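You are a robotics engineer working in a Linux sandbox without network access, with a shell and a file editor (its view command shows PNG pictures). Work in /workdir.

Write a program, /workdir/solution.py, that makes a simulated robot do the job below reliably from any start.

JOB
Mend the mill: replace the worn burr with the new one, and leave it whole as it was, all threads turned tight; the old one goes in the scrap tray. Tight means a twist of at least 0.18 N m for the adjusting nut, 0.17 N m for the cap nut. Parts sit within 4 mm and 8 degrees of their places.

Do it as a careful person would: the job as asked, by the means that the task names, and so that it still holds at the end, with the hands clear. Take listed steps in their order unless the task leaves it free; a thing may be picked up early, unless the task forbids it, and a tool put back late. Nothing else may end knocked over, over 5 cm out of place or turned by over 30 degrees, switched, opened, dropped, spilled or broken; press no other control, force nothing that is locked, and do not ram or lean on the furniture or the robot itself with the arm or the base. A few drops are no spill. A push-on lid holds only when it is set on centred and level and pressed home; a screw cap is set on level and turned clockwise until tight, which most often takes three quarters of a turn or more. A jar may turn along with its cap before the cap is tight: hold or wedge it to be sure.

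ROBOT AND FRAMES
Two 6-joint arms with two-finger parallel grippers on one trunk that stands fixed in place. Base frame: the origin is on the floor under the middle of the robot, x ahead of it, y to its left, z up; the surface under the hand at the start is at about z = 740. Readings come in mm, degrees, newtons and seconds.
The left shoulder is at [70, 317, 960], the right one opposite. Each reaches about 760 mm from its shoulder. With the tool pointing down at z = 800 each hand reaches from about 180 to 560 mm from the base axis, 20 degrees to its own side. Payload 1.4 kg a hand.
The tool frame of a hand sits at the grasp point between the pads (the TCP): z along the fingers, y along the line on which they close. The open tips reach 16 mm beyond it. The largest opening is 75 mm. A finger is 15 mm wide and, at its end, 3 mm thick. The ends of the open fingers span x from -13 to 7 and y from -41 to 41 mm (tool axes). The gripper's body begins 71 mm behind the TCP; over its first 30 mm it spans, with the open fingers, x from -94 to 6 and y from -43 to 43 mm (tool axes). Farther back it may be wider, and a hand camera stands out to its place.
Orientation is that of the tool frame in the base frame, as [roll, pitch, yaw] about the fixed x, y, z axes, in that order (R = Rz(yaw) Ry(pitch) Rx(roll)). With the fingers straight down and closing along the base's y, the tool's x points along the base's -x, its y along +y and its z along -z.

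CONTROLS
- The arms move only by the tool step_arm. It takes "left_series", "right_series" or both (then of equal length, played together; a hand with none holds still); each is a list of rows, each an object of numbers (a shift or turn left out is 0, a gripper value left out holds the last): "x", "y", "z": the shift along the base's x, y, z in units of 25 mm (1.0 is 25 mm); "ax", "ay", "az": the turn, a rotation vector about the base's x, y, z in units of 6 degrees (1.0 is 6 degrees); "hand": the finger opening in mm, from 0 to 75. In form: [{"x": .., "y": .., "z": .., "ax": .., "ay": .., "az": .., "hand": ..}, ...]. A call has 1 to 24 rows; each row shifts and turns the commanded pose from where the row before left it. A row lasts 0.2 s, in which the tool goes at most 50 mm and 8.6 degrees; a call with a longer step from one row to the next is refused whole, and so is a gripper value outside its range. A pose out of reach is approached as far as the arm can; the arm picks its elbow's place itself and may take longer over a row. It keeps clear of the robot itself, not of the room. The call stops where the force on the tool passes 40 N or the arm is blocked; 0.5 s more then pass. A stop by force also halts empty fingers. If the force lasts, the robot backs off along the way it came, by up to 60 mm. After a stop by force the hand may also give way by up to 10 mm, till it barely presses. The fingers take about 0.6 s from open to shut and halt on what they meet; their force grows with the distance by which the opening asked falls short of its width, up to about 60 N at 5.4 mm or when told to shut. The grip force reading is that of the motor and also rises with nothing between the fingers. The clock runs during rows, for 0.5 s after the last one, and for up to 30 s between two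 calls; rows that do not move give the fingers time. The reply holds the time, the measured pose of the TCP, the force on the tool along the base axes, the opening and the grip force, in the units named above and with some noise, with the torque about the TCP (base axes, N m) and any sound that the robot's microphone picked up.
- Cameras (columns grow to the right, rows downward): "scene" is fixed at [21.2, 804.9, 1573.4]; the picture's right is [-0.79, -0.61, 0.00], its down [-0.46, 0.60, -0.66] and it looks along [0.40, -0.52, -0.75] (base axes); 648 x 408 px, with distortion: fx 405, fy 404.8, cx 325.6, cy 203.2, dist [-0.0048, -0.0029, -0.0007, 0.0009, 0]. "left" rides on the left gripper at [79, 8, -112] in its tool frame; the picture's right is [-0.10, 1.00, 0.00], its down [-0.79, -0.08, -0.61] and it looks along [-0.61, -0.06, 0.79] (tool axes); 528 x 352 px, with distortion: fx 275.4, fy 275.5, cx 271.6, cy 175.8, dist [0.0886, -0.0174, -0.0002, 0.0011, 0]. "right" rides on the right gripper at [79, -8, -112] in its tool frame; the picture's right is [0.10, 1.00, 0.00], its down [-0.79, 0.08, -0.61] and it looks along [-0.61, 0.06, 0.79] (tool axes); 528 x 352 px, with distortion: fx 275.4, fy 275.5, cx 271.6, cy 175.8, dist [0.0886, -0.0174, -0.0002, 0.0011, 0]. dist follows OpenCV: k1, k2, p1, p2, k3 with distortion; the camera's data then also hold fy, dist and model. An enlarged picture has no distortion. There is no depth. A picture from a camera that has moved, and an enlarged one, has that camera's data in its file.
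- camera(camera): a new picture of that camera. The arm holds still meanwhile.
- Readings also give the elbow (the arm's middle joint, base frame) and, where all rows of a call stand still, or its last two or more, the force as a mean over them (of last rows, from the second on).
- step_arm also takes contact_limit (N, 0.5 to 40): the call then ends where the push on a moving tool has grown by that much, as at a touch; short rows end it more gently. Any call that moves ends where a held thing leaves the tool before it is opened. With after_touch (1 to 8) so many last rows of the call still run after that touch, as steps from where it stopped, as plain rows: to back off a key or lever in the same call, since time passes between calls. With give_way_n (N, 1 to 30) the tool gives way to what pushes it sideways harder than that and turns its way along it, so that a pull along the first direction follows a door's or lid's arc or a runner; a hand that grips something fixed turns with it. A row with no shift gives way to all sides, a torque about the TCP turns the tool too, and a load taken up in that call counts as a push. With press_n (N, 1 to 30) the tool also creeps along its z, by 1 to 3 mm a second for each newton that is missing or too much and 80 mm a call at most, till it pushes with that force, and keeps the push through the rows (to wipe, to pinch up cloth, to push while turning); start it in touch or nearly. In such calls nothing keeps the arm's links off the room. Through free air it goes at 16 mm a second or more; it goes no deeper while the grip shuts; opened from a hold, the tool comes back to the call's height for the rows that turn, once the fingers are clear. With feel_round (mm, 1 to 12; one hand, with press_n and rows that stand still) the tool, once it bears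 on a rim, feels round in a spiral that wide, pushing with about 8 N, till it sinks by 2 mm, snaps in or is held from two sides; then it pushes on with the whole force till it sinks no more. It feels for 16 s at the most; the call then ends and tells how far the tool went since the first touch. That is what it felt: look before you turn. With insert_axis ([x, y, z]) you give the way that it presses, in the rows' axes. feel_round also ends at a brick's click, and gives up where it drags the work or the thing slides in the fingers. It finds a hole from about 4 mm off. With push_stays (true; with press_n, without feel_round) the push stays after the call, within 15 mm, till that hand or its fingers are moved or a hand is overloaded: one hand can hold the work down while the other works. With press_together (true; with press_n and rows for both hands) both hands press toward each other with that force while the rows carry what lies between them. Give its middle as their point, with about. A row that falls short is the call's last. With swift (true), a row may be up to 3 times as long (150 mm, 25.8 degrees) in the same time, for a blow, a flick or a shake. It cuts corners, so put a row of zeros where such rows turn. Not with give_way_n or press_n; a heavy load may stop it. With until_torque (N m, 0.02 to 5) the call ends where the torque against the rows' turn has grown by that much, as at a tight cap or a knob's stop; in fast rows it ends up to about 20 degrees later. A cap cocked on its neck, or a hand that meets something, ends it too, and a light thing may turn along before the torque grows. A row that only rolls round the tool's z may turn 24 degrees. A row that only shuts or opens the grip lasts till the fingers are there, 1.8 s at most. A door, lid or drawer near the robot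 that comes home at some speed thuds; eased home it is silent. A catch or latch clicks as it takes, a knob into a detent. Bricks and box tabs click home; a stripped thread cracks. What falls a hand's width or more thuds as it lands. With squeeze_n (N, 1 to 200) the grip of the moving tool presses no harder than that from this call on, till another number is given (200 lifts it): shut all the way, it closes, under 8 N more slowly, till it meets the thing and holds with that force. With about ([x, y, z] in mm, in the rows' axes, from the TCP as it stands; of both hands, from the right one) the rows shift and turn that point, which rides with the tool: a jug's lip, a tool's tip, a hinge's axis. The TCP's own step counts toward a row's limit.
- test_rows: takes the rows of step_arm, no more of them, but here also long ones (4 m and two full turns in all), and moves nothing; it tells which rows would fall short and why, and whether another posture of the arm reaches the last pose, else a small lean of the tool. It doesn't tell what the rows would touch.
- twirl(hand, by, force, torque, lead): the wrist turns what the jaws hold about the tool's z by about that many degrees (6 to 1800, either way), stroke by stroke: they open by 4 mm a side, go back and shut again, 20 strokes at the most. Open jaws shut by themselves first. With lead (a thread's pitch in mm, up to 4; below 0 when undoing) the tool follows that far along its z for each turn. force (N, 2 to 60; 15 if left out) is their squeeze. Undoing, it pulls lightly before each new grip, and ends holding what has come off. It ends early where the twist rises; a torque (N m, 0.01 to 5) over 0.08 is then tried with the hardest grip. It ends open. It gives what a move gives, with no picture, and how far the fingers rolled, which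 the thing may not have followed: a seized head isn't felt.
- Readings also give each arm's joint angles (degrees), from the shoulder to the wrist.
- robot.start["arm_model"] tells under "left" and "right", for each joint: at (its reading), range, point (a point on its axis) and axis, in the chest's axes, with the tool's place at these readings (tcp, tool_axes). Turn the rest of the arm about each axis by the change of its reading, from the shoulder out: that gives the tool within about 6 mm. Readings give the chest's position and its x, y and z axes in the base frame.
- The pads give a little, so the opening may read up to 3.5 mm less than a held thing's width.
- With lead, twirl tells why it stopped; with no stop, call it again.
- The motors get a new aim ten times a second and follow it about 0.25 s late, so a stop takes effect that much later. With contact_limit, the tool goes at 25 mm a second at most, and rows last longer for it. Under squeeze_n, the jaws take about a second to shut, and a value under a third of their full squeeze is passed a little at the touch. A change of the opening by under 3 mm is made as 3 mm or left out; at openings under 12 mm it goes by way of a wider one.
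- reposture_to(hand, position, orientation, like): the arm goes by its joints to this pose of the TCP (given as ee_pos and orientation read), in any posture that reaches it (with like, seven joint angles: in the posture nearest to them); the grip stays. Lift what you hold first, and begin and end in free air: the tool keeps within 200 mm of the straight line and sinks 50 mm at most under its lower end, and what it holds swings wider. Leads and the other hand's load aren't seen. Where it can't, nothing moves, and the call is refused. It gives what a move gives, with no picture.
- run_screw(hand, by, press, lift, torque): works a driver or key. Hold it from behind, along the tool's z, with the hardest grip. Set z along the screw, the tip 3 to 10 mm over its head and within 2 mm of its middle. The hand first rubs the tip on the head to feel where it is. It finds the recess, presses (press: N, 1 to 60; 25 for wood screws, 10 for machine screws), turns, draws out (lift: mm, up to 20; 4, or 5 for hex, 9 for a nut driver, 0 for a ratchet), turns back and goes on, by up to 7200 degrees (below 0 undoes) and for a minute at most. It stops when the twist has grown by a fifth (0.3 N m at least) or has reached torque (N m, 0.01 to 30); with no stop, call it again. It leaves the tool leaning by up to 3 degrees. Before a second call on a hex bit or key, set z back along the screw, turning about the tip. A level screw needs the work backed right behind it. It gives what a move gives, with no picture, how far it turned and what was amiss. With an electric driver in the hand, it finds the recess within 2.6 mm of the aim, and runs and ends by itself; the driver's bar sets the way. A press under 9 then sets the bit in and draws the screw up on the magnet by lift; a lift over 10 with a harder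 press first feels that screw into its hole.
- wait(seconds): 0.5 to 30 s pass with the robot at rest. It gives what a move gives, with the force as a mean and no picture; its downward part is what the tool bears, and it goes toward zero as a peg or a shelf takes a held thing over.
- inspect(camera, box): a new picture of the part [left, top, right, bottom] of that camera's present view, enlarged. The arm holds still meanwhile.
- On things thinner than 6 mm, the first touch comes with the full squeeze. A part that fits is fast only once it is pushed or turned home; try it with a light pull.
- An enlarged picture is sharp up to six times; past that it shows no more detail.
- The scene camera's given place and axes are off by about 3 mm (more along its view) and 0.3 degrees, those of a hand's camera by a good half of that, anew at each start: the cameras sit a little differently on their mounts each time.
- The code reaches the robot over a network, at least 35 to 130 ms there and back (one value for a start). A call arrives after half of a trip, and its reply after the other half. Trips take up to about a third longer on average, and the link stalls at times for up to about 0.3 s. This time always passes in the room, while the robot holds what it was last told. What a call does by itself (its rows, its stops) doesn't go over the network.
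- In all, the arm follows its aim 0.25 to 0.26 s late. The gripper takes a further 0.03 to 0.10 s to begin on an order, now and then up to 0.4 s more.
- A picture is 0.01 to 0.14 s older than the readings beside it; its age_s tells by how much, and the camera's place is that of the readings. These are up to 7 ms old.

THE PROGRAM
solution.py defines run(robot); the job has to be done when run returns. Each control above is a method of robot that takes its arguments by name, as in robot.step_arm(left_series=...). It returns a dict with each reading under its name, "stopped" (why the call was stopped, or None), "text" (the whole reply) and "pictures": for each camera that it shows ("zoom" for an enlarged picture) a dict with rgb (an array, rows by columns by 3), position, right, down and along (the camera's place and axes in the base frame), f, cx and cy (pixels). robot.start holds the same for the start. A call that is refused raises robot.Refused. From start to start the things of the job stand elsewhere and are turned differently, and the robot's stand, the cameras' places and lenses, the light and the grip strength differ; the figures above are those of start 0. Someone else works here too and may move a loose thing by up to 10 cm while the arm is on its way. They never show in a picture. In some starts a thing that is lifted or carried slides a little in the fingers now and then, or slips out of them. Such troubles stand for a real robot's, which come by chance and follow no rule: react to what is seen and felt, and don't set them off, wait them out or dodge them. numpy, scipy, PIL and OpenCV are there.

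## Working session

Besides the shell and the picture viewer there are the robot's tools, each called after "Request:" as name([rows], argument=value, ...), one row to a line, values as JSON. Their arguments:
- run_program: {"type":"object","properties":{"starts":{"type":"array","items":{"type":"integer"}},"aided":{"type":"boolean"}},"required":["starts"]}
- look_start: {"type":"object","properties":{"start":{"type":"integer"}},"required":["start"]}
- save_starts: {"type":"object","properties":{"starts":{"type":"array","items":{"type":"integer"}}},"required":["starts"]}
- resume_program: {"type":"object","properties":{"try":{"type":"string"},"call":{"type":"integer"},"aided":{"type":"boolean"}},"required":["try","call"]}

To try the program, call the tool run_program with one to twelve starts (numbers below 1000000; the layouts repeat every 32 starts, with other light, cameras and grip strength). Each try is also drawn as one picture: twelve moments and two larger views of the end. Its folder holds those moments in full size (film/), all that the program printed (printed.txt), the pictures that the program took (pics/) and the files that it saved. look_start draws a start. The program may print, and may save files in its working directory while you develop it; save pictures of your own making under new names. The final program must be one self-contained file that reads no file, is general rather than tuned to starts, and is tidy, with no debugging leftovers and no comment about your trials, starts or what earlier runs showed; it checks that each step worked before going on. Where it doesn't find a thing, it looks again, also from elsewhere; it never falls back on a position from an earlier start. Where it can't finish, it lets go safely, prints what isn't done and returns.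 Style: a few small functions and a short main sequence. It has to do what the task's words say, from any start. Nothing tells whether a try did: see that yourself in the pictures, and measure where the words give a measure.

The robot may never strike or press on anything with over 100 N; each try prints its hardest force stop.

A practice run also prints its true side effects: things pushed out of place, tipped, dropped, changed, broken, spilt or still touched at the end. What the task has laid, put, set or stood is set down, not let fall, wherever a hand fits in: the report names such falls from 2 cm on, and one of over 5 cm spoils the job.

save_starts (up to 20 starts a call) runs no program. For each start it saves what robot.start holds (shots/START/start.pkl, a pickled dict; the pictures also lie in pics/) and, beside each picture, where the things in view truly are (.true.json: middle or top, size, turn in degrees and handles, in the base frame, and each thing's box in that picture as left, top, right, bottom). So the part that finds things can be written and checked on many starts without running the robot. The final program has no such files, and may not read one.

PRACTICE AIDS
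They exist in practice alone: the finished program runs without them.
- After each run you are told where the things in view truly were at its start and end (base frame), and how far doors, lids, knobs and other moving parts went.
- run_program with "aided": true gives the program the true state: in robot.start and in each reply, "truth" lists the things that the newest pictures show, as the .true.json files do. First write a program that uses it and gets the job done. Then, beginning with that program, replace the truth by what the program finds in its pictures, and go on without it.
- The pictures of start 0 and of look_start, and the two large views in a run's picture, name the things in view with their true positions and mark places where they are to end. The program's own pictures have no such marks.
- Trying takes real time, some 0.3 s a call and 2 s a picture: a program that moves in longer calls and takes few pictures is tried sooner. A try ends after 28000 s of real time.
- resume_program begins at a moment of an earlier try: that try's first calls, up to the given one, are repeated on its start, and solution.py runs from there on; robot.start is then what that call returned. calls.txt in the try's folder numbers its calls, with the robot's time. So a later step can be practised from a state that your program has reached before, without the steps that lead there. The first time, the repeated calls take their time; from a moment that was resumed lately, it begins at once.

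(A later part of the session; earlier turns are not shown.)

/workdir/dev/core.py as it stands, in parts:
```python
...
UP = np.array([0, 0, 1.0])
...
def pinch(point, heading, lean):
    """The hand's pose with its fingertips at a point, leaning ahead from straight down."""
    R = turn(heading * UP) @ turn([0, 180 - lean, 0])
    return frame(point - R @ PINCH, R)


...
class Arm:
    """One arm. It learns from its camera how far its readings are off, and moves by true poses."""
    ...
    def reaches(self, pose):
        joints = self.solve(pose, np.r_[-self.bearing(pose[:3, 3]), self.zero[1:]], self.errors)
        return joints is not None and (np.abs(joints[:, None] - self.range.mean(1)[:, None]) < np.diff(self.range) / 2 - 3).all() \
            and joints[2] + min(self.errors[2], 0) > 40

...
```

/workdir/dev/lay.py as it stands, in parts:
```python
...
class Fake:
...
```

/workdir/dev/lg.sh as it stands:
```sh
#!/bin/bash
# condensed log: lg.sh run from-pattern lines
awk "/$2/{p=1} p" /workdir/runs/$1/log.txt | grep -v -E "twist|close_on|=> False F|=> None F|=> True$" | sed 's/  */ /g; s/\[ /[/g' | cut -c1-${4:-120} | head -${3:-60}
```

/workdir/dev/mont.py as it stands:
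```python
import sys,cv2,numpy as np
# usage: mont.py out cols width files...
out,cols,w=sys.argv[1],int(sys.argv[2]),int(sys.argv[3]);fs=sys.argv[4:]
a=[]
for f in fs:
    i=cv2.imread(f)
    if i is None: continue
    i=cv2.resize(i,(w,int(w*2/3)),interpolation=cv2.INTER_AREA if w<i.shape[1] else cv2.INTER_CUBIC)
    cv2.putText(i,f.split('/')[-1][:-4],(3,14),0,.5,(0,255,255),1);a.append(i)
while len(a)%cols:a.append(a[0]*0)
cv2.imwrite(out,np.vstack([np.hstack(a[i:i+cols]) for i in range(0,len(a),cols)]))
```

Request:
run_program(starts=[14,9,0,3,11,12,17,20], aided=true)

```text
start 14: the program ran to its end; ended at 1923 s after 1354 calls; force stops 0; side effects: none; picture: runs/030_start14/film.png
truly, at the start (base frame, mm): coffee mill middle [427.0, 182.0, 822.0], turned -64.0 degrees; grounds drawer middle [412.0, 175.0, 772.0], turned -64.0 degrees; burr middle [417.0, 31.0, 753.0], turned -149.0 degrees; copper hopper cover middle [427.0, 182.0, 865.0], turned -64.0 degrees; crank handle middle [446.0, 142.0, 901.0], turned -64.0 degrees; cap nut middle [427.0, 182.0, 903.0], turned -64.0 degrees; scrap top [524.0, -142.0, 744.0], turned 93.0 degrees; scrap tray middle [524.0, -142.0, 751.0], turned 93.0 degrees; leaflet middle [731.0, -34.0, 873.0], turned -83.0 degrees
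truly, at the end (base frame, mm): coffee mill middle [427.0, 182.0, 822.0], turned -64.0 degrees; grounds drawer middle [412.0, 175.0, 772.0], turned -64.0 degrees; burr middle [427.0, 183.0, 831.0], turned -129.0 degrees; copper hopper cover middle [427.0, 182.0, 865.0], turned -64.0 degrees; crank handle middle [446.0, 142.0, 901.0], turned -65.0 degrees; cap nut middle [427.0, 182.0, 903.0], turned 123.0 degrees; worn burr middle [529.0, -141.0, 757.0], turned -132.0 degrees; scrap top [525.0, -142.0, 744.0], turned 93.0 degrees
Another go: the worn burr has moved.
Another go: the new burr has moved.

start 9: the program ran to its end; ended at 1829 s after 1273 calls; force stops 0; side effects: none; picture: runs/030_start9/film.png
truly, at the start (base frame, mm): coffee mill middle [340.0, -66.0, 822.0], turned -114.0 degrees; grounds drawer middle [325.0, -59.0, 772.0], turned -114.0 degrees; burr middle [454.0, -131.0, 753.0], turned 11.0 degrees; copper hopper cover middle [340.0, -66.0, 865.0], turned -114.0 degrees; crank handle middle [321.0, -106.0, 901.0], turned -114.0 degrees; cap nut middle [340.0, -66.0, 903.0], turned -114.0 degrees; scrap top [233.0, -389.0, 744.0], turned -135.0 degrees; scrap tray middle [233.0, -389.0, 751.0], turned -135.0 degrees; leaflet middle [667.0, -253.0, 873.0], turned -127.0 degrees
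truly, at the end (base frame, mm): coffee mill middle [340.0, -66.0, 822.0], turned -114.0 degrees; grounds drawer middle [325.0, -59.0, 772.0], turned -114.0 degrees; copper hopper cover middle [340.0, -66.0, 865.0], turned -115.0 degrees; crank handle middle [322.0, -106.0, 901.0], turned -115.0 degrees; cap nut middle [340.0, -66.0, 903.0], turned 10.0 degrees; worn burr middle [232.0, -389.0, 757.0], turned 138.0 degrees; scrap top [233.0, -389.0, 744.0], turned -135.0 degrees; scrap tray middle [233.0, -389.0, 751.0], turned -135.0 degrees
Another go: the cap nut is not where it should be.

start 0: the program ran to its end; ended at 1762 s after 1336 calls; force stops 1, the hardest at 40 N; side effects: none; picture: runs/030_start0/film.png
truly, at the start (base frame, mm): coffee mill middle [532.0, 335.0, 822.0], turned -116.0 degrees; grounds drawer middle [518.0, 341.0, 772.0], turned -116.0 degrees; burr middle [497.0, 75.0, 753.0], turned -159.0 degrees; copper hopper cover middle [532.0, 335.0, 865.0], turned -116.0 degrees; crank handle middle [513.0, 294.0, 901.0], turned -116.0 degrees; cap nut middle [532.0, 335.0, 903.0], turned -116.0 degrees; scrap top [540.0, -60.0, 744.0], turned -90.0 degrees; scrap tray middle [540.0, -60.0, 751.0], turned -90.0 degrees
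truly, at the end (base frame, mm): coffee mill middle [533.0, 335.0, 822.0], turned -116.0 degrees; grounds drawer middle [518.0, 342.0, 772.0], turned -116.0 degrees; burr middle [532.0, 335.0, 831.0], turned -128.0 degrees; copper hopper cover middle [533.0, 334.0, 865.0], turned -106.0 degrees; crank handle middle [502.0, 302.0, 901.0], turned -134.0 degrees; cap nut middle [533.0, 335.0, 903.0], turned -124.0 degrees; scrap top [540.0, -60.0, 744.0], turned -90.0 degrees
Another go: the worn burr is not where it should be.

start 3: the program ran to its end; ended at 1873 s after 1319 calls; force stops 0; side effects: none; picture: runs/030_start3/film.png
truly, at the start (base frame, mm): coffee mill middle [463.0, 99.0, 822.0], turned -86.0 degrees; grounds drawer middle [447.0, 98.0, 772.0], turned -86.0 degrees; burr middle [651.0, 38.0, 753.0], turned 40.0 degrees; copper hopper cover middle [463.0, 99.0, 865.0], turned -86.0 degrees; crank handle middle [465.0, 55.0, 901.0], turned -86.0 degrees; cap nut middle [463.0, 99.0, 903.0], turned -86.0 degrees; scrap top [590.0, -110.0, 744.0], turned -90.0 degrees; scrap tray middle [590.0, -110.0, 751.0], turned -90.0 degrees; leaflet middle [837.0, 285.0, 873.0], turned -88.0 degrees
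truly, at the end (base frame, mm): coffee mill middle [463.0, 99.0, 822.0], turned -86.0 degrees; grounds drawer middle [447.0, 98.0, 772.0], turned -86.0 degrees; copper hopper cover middle [463.0, 99.0, 865.0], turned -87.0 degrees; crank handle middle [451.0, 56.0, 901.0], turned -106.0 degrees; cap nut middle [463.0, 99.0, 903.0], turned 5.0 degrees; worn burr middle [571.0, -111.0, 757.0], turned -138.0 degrees
Another go: the cap nut does not come to stand.

start 11: the program ran to its end; ended at 1787 s after 1305 calls; force stops 0; side effects: none; picture: runs/030_start11/film.png
truly, at the start (base frame, mm): coffee mill middle [410.0, 240.0, 822.0], turned -81.0 degrees; grounds drawer middle [395.0, 237.0, 772.0], turned -81.0 degrees; burr middle [259.0, -79.0, 753.0], turned -16.0 degrees; copper hopper cover middle [410.0, 240.0, 865.0], turned -81.0 degrees; crank handle middle [418.0, 196.0, 901.0], turned -81.0 degrees; cap nut middle [410.0, 240.0, 903.0], turned -81.0 degrees; scrap top [447.0, -19.0, 744.0], turned -20.0 degrees; scrap tray middle [447.0, -19.0, 751.0], turned -20.0 degrees; leaflet middle [657.0, 169.0, 873.0], turned -88.0 degrees
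truly, at the end (base frame, mm): coffee mill middle [410.0, 240.0, 822.0], turned -81.0 degrees; grounds drawer middle [395.0, 237.0, 772.0], turned -81.0 degrees; burr middle [410.0, 240.0, 831.0], turned 35.0 degrees; copper hopper cover middle [411.0, 240.0, 865.0], turned -83.0 degrees; crank handle middle [402.0, 196.0, 901.0], turned -102.0 degrees; cap nut middle [410.0, 240.0, 903.0], turned -77.0 degrees; worn burr middle [432.0, -14.0, 757.0], turned -111.0 degrees; scrap top [447.0, -19.0, 744.0], turned -20.0 degrees
Another go: the new burr has moved.

start 12: the program ran to its end; ended at 2013 s after 1515 calls; force stops 0; side effects: none; picture: runs/030_start12/film.png
truly, at the start (base frame, mm): coffee mill middle [487.0, 140.0, 822.0], turned -169.0 degrees; grounds drawer middle [484.0, 156.0, 772.0], turned -169.0 degrees; burr middle [620.0, 86.0, 753.0], turned -86.0 degrees; copper hopper cover middle [487.0, 140.0, 865.0], turned -169.0 degrees; crank handle middle [443.0, 132.0, 901.0], turned -169.0 degrees; cap nut middle [487.0, 140.0, 903.0], turned -169.0 degrees; scrap top [590.0, -110.0, 744.0], turned -90.0 degrees; scrap tray middle [590.0, -110.0, 751.0], turned -90.0 degrees; leaflet middle [838.0, 229.0, 873.0], turned -77.0 degrees
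truly, at the end (base frame, mm): coffee mill middle [487.0, 140.0, 822.0], turned -169.0 degrees; grinding ring middle [487.0, 141.0, 824.0], turned -169.0 degrees; burr middle [572.0, -92.0, 757.0], turned -142.0 degrees; copper hopper cover middle [487.0, 140.0, 865.0], turned -169.0 degrees; crank handle middle [443.0, 133.0, 901.0], turned -171.0 degrees; cap nut middle [487.0, 140.0, 903.0], turned -93.0 degrees; worn burr middle [487.0, 141.0, 831.0], turned -170.0 degrees; scrap top [590.0, -110.0, 744.0], turned -90.0 degrees
Another go: the worn burr has moved.
Another go: the worn burr is not where it should be.
Another go: the new burr is not where it should be.
Another go: the cover cannot be aimed at the shaft.
Another go: the cover cannot be aimed at the shaft.

start 17: the program ran to its end; ended at 483 s after 416 calls; force stops 0; side effects: none; picture: runs/030_start17/film.png
truly, at the start (base frame, mm): coffee mill middle [532.0, 166.0, 822.0], turned -106.0 degrees; grounds drawer middle [517.0, 171.0, 772.0], turned -106.0 degrees; burr middle [448.0, -80.0, 753.0], turned 49.0 degrees; copper hopper cover middle [532.0, 166.0, 865.0], turned -106.0 degrees; crank handle middle [520.0, 123.0, 901.0], turned -107.0 degrees; cap nut middle [532.0, 166.0, 903.0], turned -106.0 degrees; scrap top [614.0, -93.0, 744.0], turned 169.0 degrees; scrap tray middle [614.0, -93.0, 751.0], turned 169.0 degrees
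truly, at the end (base frame, mm): coffee mill middle [532.0, 166.0, 822.0], turned -106.0 degrees; grounds drawer middle [517.0, 171.0, 772.0], turned -106.0 degrees; burr middle [448.0, -80.0, 753.0], turned 49.0 degrees; copper hopper cover middle [532.0, 166.0, 865.0], turned -106.0 degrees; crank handle middle [514.0, 123.0, 895.0], turned -113.0 degrees; cap nut middle [449.0, 186.0, 750.0], turned 68.0 degrees; scrap top [614.0, -93.0, 744.0], turned 169.0 degrees
Another go: stopped in row 7 (left hand): the held thing left the tool; the commanded pose is now the measured one.
FAILED Trouble('the cap nut is nowhere to be seen')

start 20: the program ran to its end; ended at 1736 s after 1272 calls; force stops 0; side effects: none; picture: runs/030_start20/film.png
truly, at the start (base frame, mm): coffee mill middle [394.0, -79.0, 822.0], turned -136.0 degrees; grounds drawer middle [383.0, -67.0, 772.0], turned -136.0 degrees; burr middle [467.0, -195.0, 753.0], turned -112.0 degrees; copper hopper cover middle [394.0, -79.0, 865.0], turned -136.0 degrees; crank handle middle [362.0, -110.0, 901.0], turned -136.0 degrees; cap nut middle [394.0, -79.0, 903.0], turned -136.0 degrees; scrap top [262.0, -303.0, 744.0], turned -63.0 degrees; scrap tray middle [262.0, -303.0, 751.0], turned -63.0 degrees; leaflet middle [644.0, -315.0, 873.0], turned -126.0 degrees
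truly, at the end (base frame, mm): coffee mill middle [394.0, -79.0, 822.0], turned -136.0 degrees; grounds drawer middle [383.0, -67.0, 772.0], turned -136.0 degrees; copper hopper cover middle [394.0, -78.0, 865.0], turned -135.0 degrees; crank handle middle [361.0, -108.0, 901.0], turned -139.0 degrees; cap nut middle [394.0, -79.0, 903.0], turned 152.0 degrees; worn burr middle [258.0, -303.0, 757.0], turned -168.0 degrees; scrap top [262.0, -303.0, 744.0], turned -63.0 degrees; scrap tray middle [262.0, -303.0, 751.0], turned -63.0 degrees
```

```bash
cd /workdir; tail -qn1 runs/030*/log.txt; grep -h maha runs/030*/log.txt | awk '{print $NF}' | sort -n | tr '\n' ' '; echo; dev/lg.sh 030_start12 "move worn" 70 110 | grep -v -E "slide|=> \([0-9-]"; echo; dev/lg.sh 030_start17 "draw_up cap" 40 110
```

```text
#1336 t1762  END real 1105s cpu 81s
#1299 t1787  END real 1130s cpu 72s
#1514 t2013  END real 1257s cpu 101s
#1347 t1922  END real 1145s cpu 73s
#416 t483  END real 418s cpu 50s
#1267 t1736  END real 1146s cpu 65s
#1315 t1873  END real 1168s cpu 79s
#1266 t1829  END real 1139s cpu 68s
4.1 
#590 t815 move worn burr scrap tray
#590 t815 plan worn burr scrap tray
#590 t815 => (left, [-3.6 0. 33.5]y180t15, [494.1 139.7 818. ]y-16t0, [408. -12. 740.]y-38t0, None)
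#590 t815 take worn burr [494.1 139.7 818. ]y-16t0 [-3.6 0. 33.5]y180t15
#594 t820 see millC q0.86 [-0.2 -1.3 -0.1 -0. -0. -0. ] n 270
#595 t820 see burr q0.94 [-0.7 0.2 1.8 0.2 -0.4 -0. ] n 93
#604 t828 see millC q0.91 [0. 0.3 0.3 0. 0.1 -0.1] n 279
#605 t828 see burr q0.84 [-0. -0. -0.7 -0.2 -0.1 0. ] n 135
#609 t833 draw_up worn burr
#622 t849 see burr q0.95 [0.5 -0.3 -0.5 0.8 0.4 0. ] n 176
#622 t849 see burr q0.95 [0.6 -0.3 -0.5 0.8 0.4 0. ] n 176
#622 t849 set_down worn burr [408. -12. 740.]y-38t0
#626 t854 see burr q0.90 [0. -0. -0. 0.1 0. 0. ] n 176
#626 t854 see burr q0.90 [0.7 0.1 -0.3 -0.2 -12.2 0. ] n 176
#634 t863 let_go worn burr {}
#637 t865 see burr q0.93 [1.1 -0.2 0.6 -0.1 -0.1 -0. ] n 197
#637 t865 plan worn burr scrap tray
#637 t865 => (right, [-4.6 0. 33.1]y180t20, [409.6 -14. 741.1]y43t0, [605.3 -112. 747.2]y21t0, scrap tray)
#640 t872 take worn burr [409.6 -14. 741.1]y43t0 [-4.6 0. 33.1]y180t20
#644 t878 see burr q0.85 [11.7 -1.4 -5.9 -0.3 -0.4 -0. ] n 155
#644 t878 recover worn burr
#647 t882 find worn burr
#651 t886 see millC q0.71 [19.2 11. -4.2 -2.9 1.4 1.6] n 105
#653 t886 see burr q0.86 [0.2 0.1 -0.1 -0. -0.3 0. ] n 174
#653 t886 find scrap tray
#657 t892 see millC q0.69 [18.9 10.1 -4.3 -2.6 1. 1.8] n 108
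#659 t892 see tray q0.90 [5.8 -14.7 -4.7 0.2 0.3 3.5] n 153
#659 t892 plan worn burr scrap tray
#659 t892 => (left, [-8.7 0. 30.3]y180t44, [639.8 93.7 741.1]y24t0, [617.7 -86.6 739.3]y-32t0, scrap tray)
#662 t902 take worn burr [639.8 93.7 741.1]y24t0 [-8.7 0. 30.3]y180t44
#666 t908 see burr q0.54 [1.5 4.1 -3.3 0.2 -0.1 0. ] n 170
#666 t908 recover worn burr
#669 t912 find worn burr
#673 t917 see millC q1.00 [1.3 -0.2 1.2 -0.2 -0.2 0.1] n 29
#675 t917 see burr q0.94 [0.2 0.1 -0.1 -0. -0.2 0. ] n 132
#675 t917 find scrap tray
#679 t922 see millC q1.00 [1.6 -0.2 1.5 -0.3 -0.3 0.2] n 29
#684 t927 see millC q0.73 [0.1 -2.7 0.2 -0.1 0.1 0.1] n 312
#686 t927 see tray q0.90 [-6.4 16.4 19.9 -2.2 -1.3 -1.2] n 188
#686 t927 plan worn burr scrap tray
#686 t927 => (left, [-8.1 0. 30.9]y180t40, [632.6 97.4 741.8]y24t0, [588.9 -87.7 763.9]y-34t0, scrap tray)
#686 t927 take worn burr [632.6 97.4 741.8]y24t0 [-8.1 0. 30.9]y180t40
#690 t937 see burr q0.92 [-0.9 0.5 -0.5 -0. -0.4 -0. ] n 172
#696 t943 see burr q0.94 [-0.9 -0.2 -0. 0.1 -0.1 0. ] n 241
#699 t946 draw_up worn burr
#701 t948 see burr q0.91 [1.2 -0.1 0.5 0.1 -0. 0. ] n 199
#701 t948 see burr q0.91 [0. -0. -0. -0. 0. 0.] n 199
#701 t948 put_in_tray worn burr [588.9 -87.7 763.9]y-34t0
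#705 t955 see tray q0.91 [1.2 -3.2 2.3 -0.1 0.1 -0.6] n 133
#705 t955 set_down worn burr [592. -86.3 766.2]y-34t0
#709 t959 see burr q0.94 [0.7 -1.2 0.6 -0.1 -0.2 0. ] n 200
#709 t959 see burr q0.94 [0.7 -1.2 0.6 -0.1 -0.2 0. ] n 200
#721 t972 let_go worn burr {}
#724 t975 see burr q0.91 [0. 0. 0. -0. -0.2 0. ] n 184
#724 t975 move new burr mill
#724 t975 plan new burr mill
#724 t975 => (left, [-8.1 0. 30.9]y180t40, [654.5 118.9 719.5]y-54t0, [360. 468. 740.]y34t0, None)
#724 t975 take new burr [654.5 118.9 719.5]y-54t0 [-8.1 0. 30.9]y180t40
#728 t984 see burr q0.00 [-1. -6.8 2.1 -0. 0. -0. ] n 172
#728 t984 recover new burr
#731 t988 find new burr
#735 t993 see millC q0.97 [1. 1.1 0.7 -0.2 -0.1 -0.1] n 33

#227 t340 draw_up cap nut
#227 t340 slide cap nut [536.4 116.4 899. ]y29t0 6 10
#230 t343 => (12.84, 5.16) F [8.4 -2.5 1.7] [-0.04 0.05 -0.02] w 23.0
#230 t343 slide cap nut [536.4 116.4 899. ]y29t0 10 13.00
#231 t345 => (24.56, 0) F [-10.5 3.3 -3.6] [-0.04 -0.07 0. ] w 23.0
#233 t346 see cap q0.90 [0. -0. -0. -0. 0. 0.] n 290
#233 t346 see cap q0.90 [1. 0.6 0. -0.6 13. 0. ] n 289
#233 t346 set_down cap nut [424. 164. 740.]y-20t0
 STOP stopped in row 7 (left hand): the held thing left the tool; the commanded pose is now the measured one
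 SOUND ['heard: thud']
#236 t352 recover cap nut
#239 t356 find cap nut
#243 t360 see millC q0.91 [1. -0.1 -0.3 0.2 -0.2 -0.1] n 245
#245 t360 see cap q0.02 [-11.6 1.6 -0.4 0. -0. 0. ] n 249
#246 t360 see cap q0.36 [-10.7 27.3 -0.6 -0. -0.1 0. ] n 160
#247 t360 see cap q0.33 [-0.3 1. 0.7 0.1 -0. -0. ] n 215
#248 t360 see cap q0.00 [-0.6 -8.6 0.8 -0. -0. -0. ] n 200
#249 t360 see cap q0.33 [1. -1.1 -0.8 -0.1 0.1 -0. ] n 160
#253 t365 see millC q0.59 [1.3 -6.7 -0.7 -0.7 -0. -0.2] n 143
#255 t365 see cap q0.28 [3.3 -1.2 -3.3 -0. -0.1 0.1] n 85
#256 t365 see cap q0.00 [-3.3 1.3 -0. -0. -0. -0. ] n 152
#257 t365 see cap q0.25 [1.5 -1.9 -1.9 0. 0.1 0. ] n 133
#258 t365 see cap q0.54 [-0.7 0.3 1.1 0.4 0.5 -0. ] n 188
#262 t370 see millC q0.80 [-2. -1.9 4.3 -2.9 0.3 -0.7] n 117
#264 t370 see cap q0.59 [-0.5 0.2 0.6 0.2 0.4 -0. ] n 198
#265 t370 see cap q0.36 [-14.2 4.7 -0.4 -0. 0.1 0. ] n 156
#269 t375 see millC q0.75 [2.2 -1.5 1.6 0. -0.4 0.2] n 88
#271 t375 see cap q0.08 [-5. -5.4 0.1 0. -0. -0. ] n 160
#272 t375 see cap q0.00 [-1.8 2.4 -0.2 0. 0. -0. ] n 139
#273 t375 see cap q0.08 [-3.1 11.9 -0.9 0. 0. 0. ] n 106
#277 t380 see millC q0.85 [-3. 0.5 0.5 0.1 -0.1 -0.4] n 468
#279 t380 see cap q0.36 [-0.1 0.1 0.1 0.1 0. -0. ] n 77
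#280 t380 see cap q0.26 [-3.4 -0.5 1. 0.1 -0.1 0. ] n 149
#281 t380 see cap q0.54 [-0.3 0. 0.4 -0. 0.4 0.4] n 222
#285 t385 see millC q0.84 [2.7 0.3 -0.4 -0. 0. 0. ] n 481
#287 t385 see cap q0.26 [-0.3 0.5 0.5 -0.1 -0. -0. ] n 151
#288 t385 see cap q0.15 [-2.8 12.1 1.2 -0.1 -0.1 0. ] n 181
#289 t385 see cap q0.19 [-0.7 1.1 1.2 -0. -0. 0. ] n 121
#290 t385 see cap q0.16 [2.2 -2.2 -1.8 0. 0.1 0. ] n 138
#297 t395 see millC q0.54 [10.5 3.6 -9.4 1.6 -0.9 3. ] n 455
```

```bash
cd /workdir; grep -B12 -A12 "STOP.*force" runs/030_start0/log.txt | sed 's/  */ /g' | cut -c1-130; echo; grep -B8 -A3 "recover" runs/030_start3/log.txt | sed 's/  */ /g' | cut -c1-130; echo;  grep -B6 -A1 "recover" runs/030_start{14,11,0}/log.txt -h | sed 's/  */ /g' | cut -c1-130
```

```text
#567 t771 => (13.43, 4.57) F [-2.5 0.4 -0.3] [-0.01 -0.02 0.01] w 16.8
#567 t771 slide spacer [542.2 314.8 844.6]y-1t0 10 67.39
#572 t778 => (68.00, 0) F [ 7.3 -0.3 1.1] [0. 0.02 0.06] w 16.8
#574 t779 see spacer q0.98 [ 1.1 -0.5 -0.6 -0.9 -0.4 -0. ] n 114
#574 t779 see spacer q0.99 [ 1.1 -0.5 -0.6 -1. -0.4 -0. ] n 114
#574 t779 => True
#574 t779 set_down spacer [408. 324. 740.]y1t0
#578 t783 see spacer q1.00 [ 0.8 -0.5 -0.6 0.5 0.3 -0. ] n 115
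#578 t783 see spacer q1.00 [ 0.7 -0.5 -0.8 0.6 12.3 -0. ] n 115
#579 t785 slide spacer [408. 324. 740.]y1t0 -5 -25
#586 t792 => (-1.84, 15.32) F [-2. -1.1 16.1] [-0.02 0.01 -0.05] w 16.8
#587 t793 let_go spacer {}
 STOP stopped in row 1 (left hand): the force on the tool passed its limit at 40 N (the readings are from after the 
#590 t795 see spacer q0.97 [-0. -0.3 1.2 0.1 0. 0. ] n 144
#590 t795 move worn burr scrap tray
#590 t795 plan worn burr scrap tray
#590 t795 => (left, [-7.3 0. 31.5]y180t35, [543. 314.4 818. ]y-1t0, [519.1 -88.5 738.5]y-42t0, scrap tray)
#590 t795 take worn burr [543. 314.4 818. ]y-1t0 [-7.3 0. 31.5]y180t35
#594 t800 see millC q0.88 [ 0.8 -1.5 0.6 -0.1 -0.1 0. ] n 178
#595 t800 see burr q0.00 [0. 0. 0. 0. 0. 0.] n 0
#595 t800 recover worn burr
#598 t805 find mill
#602 t808 see millC q0.00 [0. 0. 0. 0. 0. 0.] n 0
#604 t808 see mill q0.33 [ 0.2 2.9 2.8 -0. -0.7 0.2] n 427
#608 t814 see millC q0.65 [ 1.5 -0.6 -3.7 0.9 0.2 0.1] n 205

#233 t339 see cap q0.83 [-3.6 -0.5 1. 1.1 2.2 0. ] n 287
#233 t339 see cap q0.81 [-3.7 -0.5 1.1 1.3 2.4 0. ] n 287
#233 t339 => True
#233 t339 set_down cap nut [344. 68. 740.]y-12t0
#237 t345 see cap q0.84 [ 0.1 -0.2 0.2 -0.1 0.2 0. ] n 274
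#237 t345 see cap q0.84 [ 0.1 -0.2 0.2 -0.1 0.3 0. ] n 274
#238 t347 slide cap nut [344. 68. 740.]y-12t0 -5 -25
#241 t350 => (19.54, 13.61) F [-9.5 3.3 13.2] [-0.01 -1.74 0.36] w 23.0
#241 t350 recover cap nut
#243 t354 set_down cap nut [408. 212. 740.]y-10t0
#247 t359 see cap q0.83 [-0.1 -0.1 0.2 0.2 -0.1 0. ] n 276
#247 t359 see cap q0.83 [-0. -0. 0. -0. -0. 0.] n 276

#650 t916 let_go worn burr {}
#653 t919 see burr q0.93 [-0. 0. 0.1 -0. -0.1 0. ] n 197
#653 t919 plan worn burr scrap tray
#656 t926 => (right, [-3.6 0. 33.5]y180t15, [297. -45.1 744.2]y46t0, [ 536.7 -146.3 735.2]y16t0, scrap tray)
#656 t926 take worn burr [297. -45.1 744.2]y46t0 [-3.6 0. 33.5]y180t15
#660 t932 see burr q0.95 [-0. 0. 0. 0.1 -0.1 0. ] n 149
#660 t932 recover worn burr
#663 t936 find worn burr
--
#723 t1002 see burr q0.85 [ 0.5 -0.1 2.3 0.1 -0.5 0. ] n 200
#723 t1002 move new burr mill
#723 t1002 plan new burr mill
#723 t1002 => (left, [-3.6 0. 33.5]y180t15, [431.4 35.2 731.4]y-40t0, [441.4 192. 818. ]y-21t0, mill)
#726 t1008 take new burr [431.4 35.2 731.4]y-40t0 [-3.6 0. 33.5]y180t15
#730 t1014 see burr q0.86 [-0.1 0. 0.1 -0. -0.2 -0. ] n 167
#730 t1014 recover new burr
#733 t1019 find new burr
--
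#585 t823 see burr q0.84 [ 1.1 0.9 0.2 -0. -0.4 0. ] n 197
#585 t823 move new burr mill
#585 t823 plan new burr mill
#585 t823 => (left, [-3.6 0. 33.5]y180t15, [254.8 -90.6 732. ]y-62t0, [404.8 239.2 818. ]y-9t0, mill)
#585 t823 take new burr [254.8 -90.6 732. ]y-62t0 [-3.6 0. 33.5]y180t15
#589 t829 see burr q0.91 [-0.1 -0. 0.1 -0.2 -0.2 -0. ] n 171
#589 t829 recover new burr
#592 t833 find new burr
--
#590 t795 move worn burr scrap tray
#590 t795 plan worn burr scrap tray
#590 t795 => (left, [-7.3 0. 31.5]y180t35, [543. 314.4 818. ]y-1t0, [519.1 -88.5 738.5]y-42t0, scrap tray)
#590 t795 take worn burr [543. 314.4 818. ]y-1t0 [-7.3 0. 31.5]y180t35
#594 t800 see millC q0.88 [ 0.8 -1.5 0.6 -0.1 -0.1 0. ] n 178
#595 t800 see burr q0.00 [0. 0. 0. 0. 0. 0.] n 0
#595 t800 recover worn burr
#598 t805 find mill
```

```bash
cd /workdir/runs; grep -E "^23[4-6] " 030_start17/steps.txt | cut -c1-170; grep -E "^58[3-9] " 030_start0/steps.txt| cut -c1-170; awk '/move cap nut mill/{p=1} p' 030_start11/log.txt | grep -E "tighten|see cap|=> True F|put_on" | sed 's/  */ /g' | cut -c1-100; f=$(ls 030_start11/*_cap.jpg | tail -4); python3 ../dev/mont.py /tmp/m.png 4 490 030_start17/v0258* 030_start17/v0264* 030_start17/v0281* 030_start12/v0705* $f
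```

```text
234 347 l 2 [-28.9   8.4  35.8   0.    0.   -0. ] -> [502.1 170.9 976.2] [-178.    15.3 -150.1] [-2.6  1.3 -1.7] [-0.02  0.01 -0.01] 23.0
235 350 l 8 [-86.3  31.2   3.3   2.3  -3.3 -49.5] -> [414.5 200.9 981.1] [-179.9   18.4  159.4] [ 1.6 -1.   0.4] [-0.08 -0.03  0.06] 23.0
236 352 l 8 [  -0.4    1.7 -176.6    0.1   -0.3    0.4] -> [415.8 202.  852.9] [180.   19.8 159.6] [-0.4 -0.6 -0.6] [ 0.    0.   -0.02] 0.0
583 789 l 2 [-0.   0.1 -5.   0.1  0.1  0.1] -> [394.1 331.1 760.4] [178.7  15.2 179.5] [-4.8  0.8  4.2] [-0.05 -0.05 -0.06] 16.8
584 790 l 2 [-0.3  0.4 -5.  -0.   0.3  0.2] -> [394.1 331.6 760.3] [178.7  15.1 179.6] [-2.3 -0.7  6.3] [-0.04 -0.01  0.  ] 16.8
585 791 l 2 [-0.2  0.1 -5.  -0.   0.2  0.1] -> [394.3 332.8 759.8] [178.8  14.6 179.7] [-5.5 -0.1 11.9] [-0.05 -0.07  0.06] 16.8
586 792 l 2 [-0.5 -0.3 -5.   0.1 -0.3 -0. ] -> [394.3 331.6 759.4] [178.7  14.7 179.6] [-2.  -1.1 16.1] [-0.02  0.01 -0.05] 16.8
587 793 l 2 [0.  0.  7.7 0.  0.  0. ] -> [394.3 331.9 759.9] [178.7  14.9 179.6] [-0.7 -0.2  8.4] [-0.04  0.06 -0.03] 16.8
588 794 l 1 [0. 0. 0. 0. 0. 0.] -> [395.6 331.5 756.9] [178.7  15.2 179.5] [-0.3  0.2  0.5] [-0.04 -0.02  0.  ] 31.8
589 795 l 5 [ 0.1  0.  39.8  0.   0.   0. ] -> [392.6 331.5 792.4] [178.8  14.7 179.6] [ 0.  -0.1 -1.2] [ 0.01 -0.05  0.  ] 31.8
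#1081 t1445 see cap q0.71 [-1.6 2.4 -1.2 0.1 0.2 0. ] n 266
#1084 t1448 see cap q0.85 [ 0. 0. -0. 0.1 -0. 0. ] n 358
#1094 t1457 see cap q0.76 [-0.1 0.3 0.1 0. 0.5 0. ] n 277
#1094 t1457 see cap q0.77 [ -0.2 0.3 0.1 0. -11.5 0. ] n 276
#1094 t1457 put_on cap nut [404.8 239.2 893. ]y-8t0
#1100 t1463 see cap q0.81 [-0.1 -0.1 -0.2 0.1 0.1 0. ] n 274
#1100 t1463 see cap q0.81 [-0.1 -0.1 -0.2 0.1 0.1 0. ] n 274
#1121 t1481 see cap q0.81 [-0. 0. 0. 0. -0. 0.] n 274
#1121 t1481 see cap q0.82 [-0. -0.1 0.2 0.2 -0. 0. ] n 274
#1169 t1549 see cap q0.89 [-0.3 0.6 -0.1 -0.1 0.4 -0. ] n 374
#1217 t1631 see cap q0.90 [ 0. 1.3 0. -0. 0.5 0. ] n 374
#1252 t1701 see cap q0.90 [-0.1 0. 0.1 0. 0.2 0. ] n 372
#1280 t1765 => True F [0.6 0.6 0.3] [-0.05 0.04 -0.08] w 22.9
#1280 t1765 tighten cap nut -8.24 [-3.6 0. 19.5]y180t15 0.09
#1296 t1782 see cap q0.83 [-0.5 0.5 0.2 0.1 0.2 -0. ] n 369
```

View /tmp/m.png

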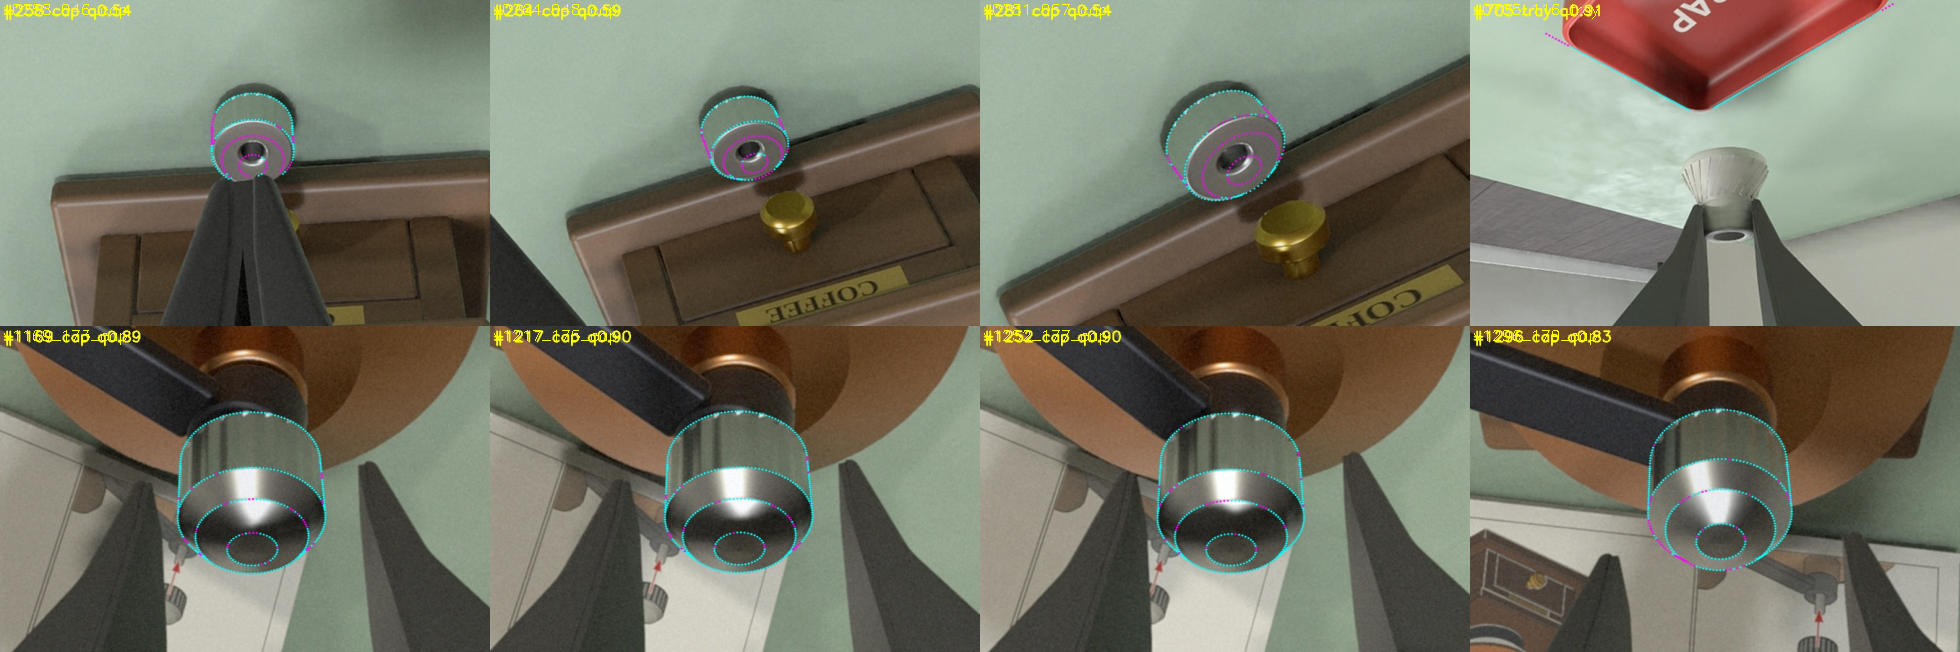

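```bash
cd /workdir; cat > /tmp/a.py <<'E'
import sys;sys.path.insert(0,'/workdir/dev')
from core import *;import lay
A=Arm(lay.Fake(14),'left');print(A.range.tolist(),A.zero)
for aside in(0,30,60,90,120,150,180):
  print('aside',aside,end=': ')
  for r in range(260,640,60):
    p=A.points[0]*[1,1,0]+[r,0,750]
    ok=[l for l in range(-50,56,5) if all(A.reaches(pinch(p+h*UP,aside,l)) for h in(0,40))]
    print(r,(min(ok),max(ok)) if ok else None,end=' ')
  print()
E
python3 /tmp/a.py; cd runs/030_start14; ls film | head -20
```

```text
[[-148.0, 173.0], [-88.0, 118.0], [2.0, 175.0], [-88.0, 88.0], [2.0, 178.0], [-118.0, 118.0]] [-0.24 26.87 93.32 59.76 89.69 -0.25]
aside 0: 260 (-40, 40) 320 (-30, 55) 380 (-20, 55) 440 (-5, 55) 500 (10, 55) 560 (20, 55) 620 (35, 55) 
aside 30: 260 (-45, 55) 320 (-35, 55) 380 (-20, 55) 440 (-10, 55) 500 (10, 55) 560 (25, 55) 620 (40, 55) 
aside 60: 260 (-50, 55) 320 (-45, 55) 380 (-35, 55) 440 (-20, 55) 500 (5, 55) 560 (35, 55) 620 None 
aside 90: 260 (-50, 40) 320 (-50, 45) 380 (-50, 50) 440 (-50, 50) 500 (-20, 40) 560 None 620 None 
aside 120: 260 (-50, 5) 320 (-50, 0) 380 (-50, 0) 440 (-50, 0) 500 (-50, -5) 560 (-50, -15) 620 None 
aside 150: 260 None 320 None 380 None 440 None 500 None 560 None 620 None 
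aside 180: 260 None 320 None 380 None 440 None 500 None 560 None 620 None 
00_0s.png
01_44s.png
02_104s.png
03_171s.png
04_274s.png
05_424s.png
06_650s.png
07_805s.png
08_991s.png
09_1222s.png
10_1582s.png
11_1923s.png
```

View /workdir/runs/030_start3/film.png

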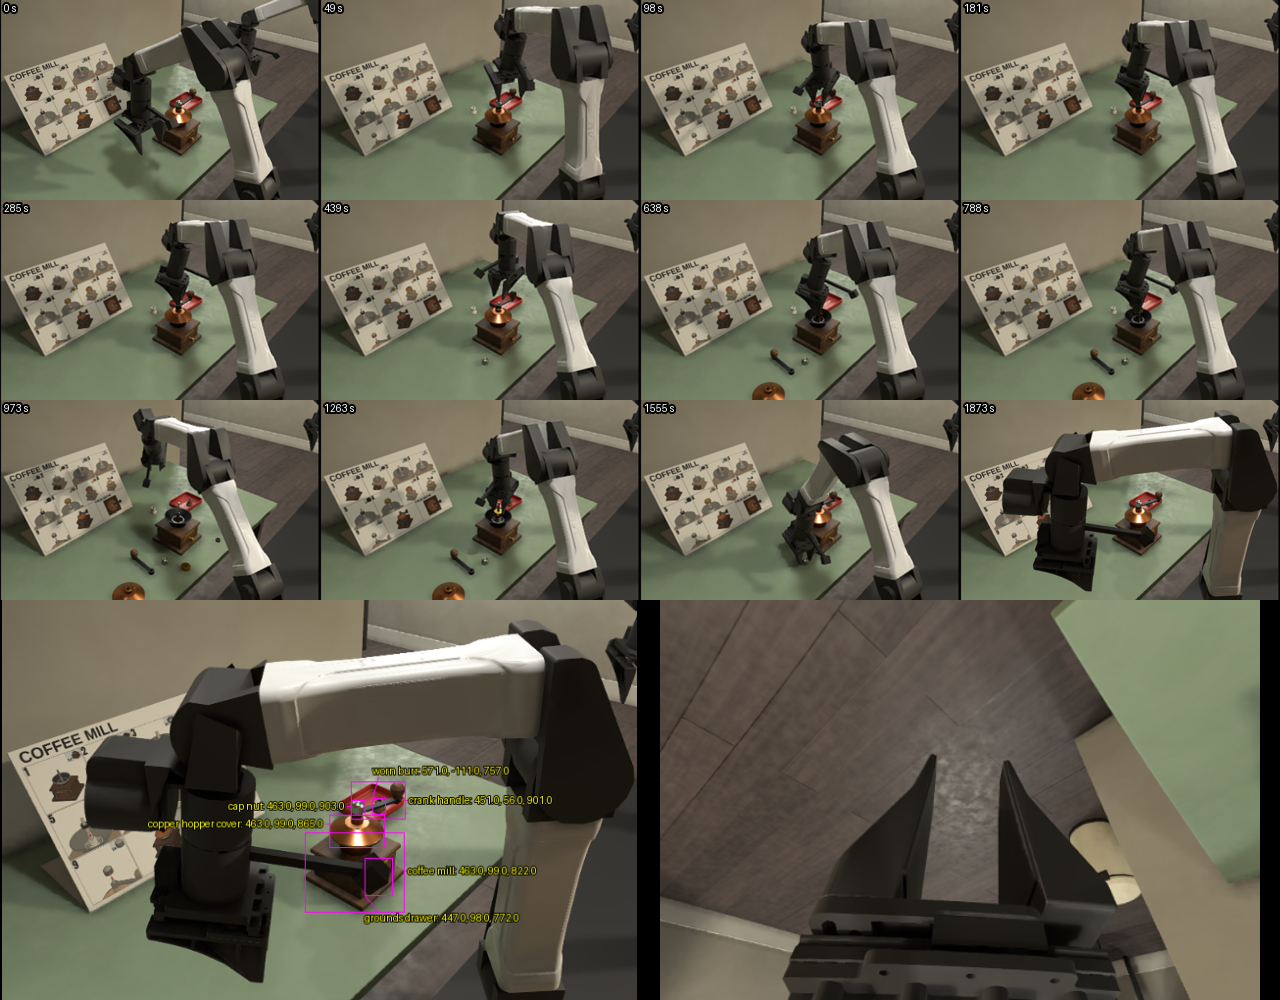

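```bash
cd /workdir; ls; ls dev runs; wc -l dev/core.py; cat solution.py; cat dev/wrap.py; cat dev/lg.sh
```

```text
dev
pics
runs
shots
solution.py
start0
dev:
__pycache__
basic.py
bundle.py
bundle2.py
core.py
core_old.py
exp.py
fits.py
harness.py
kin.py
lay.py
lg.sh
mont.py
rect.py
sv.py
tools.py
vis.py
vis2.py
wrap.py

runs:
003_start13
004_start14
005_start22
005_start3
006_start14
006_start21
006_start7
007_start14
008_start14
009_start14
010_start14
011_start14
012_start14
013_start14
014_start14
015_start14
016_start14
017_start14
018_start14
019_start14
020_start14
021_start14
022_start14
023_start14
024_start0
024_start1
024_start10
024_start11
024_start2
024_start3
024_start4
024_start5
024_start6
024_start7
024_start8
024_start9
025_start12
025_start13
025_start15
025_start16
025_start17
025_start18
025_start19
025_start20
025_start22
025_start24
025_start26
025_start27
026_start0
026_start14
027_start0
027_start12
027_start14
027_start16
027_start3
027_start9
028_start14
029_start14
029_start9
030_start0
030_start11
030_start12
030_start14
030_start17
030_start20
030_start3
030_start9
1088 dev/core.py
import sys;sys.path.insert(0,'/workdir/dev')
from wrap import *
def run(robot): go(robot)
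"""dev wrapper: logs what core does"""
import sys,time,pickle,traceback;sys.path.insert(0,'/workdir/dev')
import core;from core import *;import tools;from tools import Proxy,draw
import numpy as np
hook=tools.hook;hook(core)
LOG=dict(robot=None,views=[],job=None)
NAMES={MILL:'coffee mill',NEW:'burr',WORN:'worn burr',SPACER:'spacer sleeve',NUT:'adjusting nut',COVER:'copper hopper cover',CRANK:'crank handle',CAP:'cap nut',TRAY:'scrap'}
def nm(shapes):
    if isinstance(shapes[0],Gripper): return 'grip'
    for t in NAMES:
        if shapes is t.shapes: return t.name.split()[-1] if t not in(CAP,) else 'cap'
    return 'mill'
DEPTH=[0]
LOGF=open('log.txt','a')
def P(*a): print('#%d t%.0f'%(LOG['robot'].n,LOG['robot'].t),' '*DEPTH[0],*a,flush=True,file=LOGF)
ofit=View.fit;orec=View.recognise;INREC=[0]
def keep(v,name,f):
    k=len(LOG['views']);LOG['views'].append(1)
    im=draw(v,1.5);cv2.putText(im,f"#{LOG['robot'].n} {name} q{f.quality:.2f}",(5,25),0,.8,(0,255,255),2)
    cv2.imwrite(f"v{LOG['robot'].n:04d}_{k:03d}_{name}.jpg",im)
    P('see',name,'q%.2f'%f.quality,f.change.round(1),'n',len(v.all[-1]['u']) if v.all else 0)
def dump(kind,v,shapes,a,k,f):
    pickle.dump((kind,nm(shapes),LOG['robot'].n,v.picture,v.pose,v.screens,shapes,a,k,tuple(f),dict(LOG['robot'].truth)),FITF);FITF.flush()
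FITF=open('fits.pkl','ab')
def spy(name,tag):
    old=getattr(View,name)
    def g(s,shapes,*a,**k):
        INREC[0]+=1
        try: f=old(s,shapes,*a,**k)
        finally: INREC[0]-=1
        if name=='fit' and s.last: s.last['fit']=f
        if not INREC[0]:
            s.all=[L for L in getattr(s,'all',[]) if L.get('fit') is f]
            keep(s,nm(shapes)+tag,f);dump(name,s,shapes,a,k,f)
        return f
    setattr(View,name,g)
spy('fit','F');spy('recognise','');spy('refine','C')
def short(x):
    if isinstance(x,Thing): return x.name
    if isinstance(x,Arm): return x.side
    if isinstance(x,dict): return '{}'
    if isinstance(x,np.ndarray) and x.shape==(4,4): return f'{x[:3,3].round(1)}y{yaw_of(x):.0f}t{np.degrees(np.arccos(min(1,abs(x[2,2])))):.0f}'
    if isinstance(x,(tuple,list)): return '('+', '.join(map(short,x))+')'
    if isinstance(x,(float,np.floating)): return '%.2f'%x
    return str(x)
def trace(cls,name,state=False):
    old=getattr(cls,name)
    def f(s,*a,**k):
        if cls is Job: LOG['job']=s
        P(name,*map(short,a),*[f'{n}={short(v)}' for n,v in k.items()]);DEPTH[0]+=1
        try: r=old(s,*a,**k)
        finally: DEPTH[0]-=1
        A=s.arm if cls is Job else s
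        if r is not None or state: P('=>',short(r),*([ 'F',A['contact_force'],A['wrist_torque'],'w',A['gripper_width']] if state else []))
        return r
    setattr(cls,name,f)
for n in 'survey survey_crank find get_bearings plan take draw_up put_in_tray let_go set_down put_on unscrew screw tighten swing_crank recover move'.split():
    if hasattr(Job,n): trace(Job,n)
for n in 'slide twist close_on'.split(): trace(Job,n,True)
ocal=Arm.calibrate
def cal(s,*a,**k):
    r=ocal(s,*a,**k)
    if r and s.maha>4: P('maha %.1f'%s.maha)
    return r
Arm.calibrate=cal
def go(robot,main=None):
    robot=LOG['robot']=Proxy(robot);robot.out=LOGF;robot.calls=open('steps.txt','w');t=time.time()
    try: (main or core.run)(robot)
    except Exception as e: traceback.print_exc(file=LOGF);print('FAILED',repr(e))
    P('END real %.0fs cpu %.0fs'%(time.time()-t,time.process_time()))
#!/bin/bash
# condensed log: lg.sh run from-pattern lines
awk "/$2/{p=1} p" /workdir/runs/$1/log.txt | grep -v -E "twist|close_on|=> False F|=> None F|=> True$" | sed 's/  */ /g; s/\[ /[/g' | cut -c1-${4:-120} | head -${3:-60}
```

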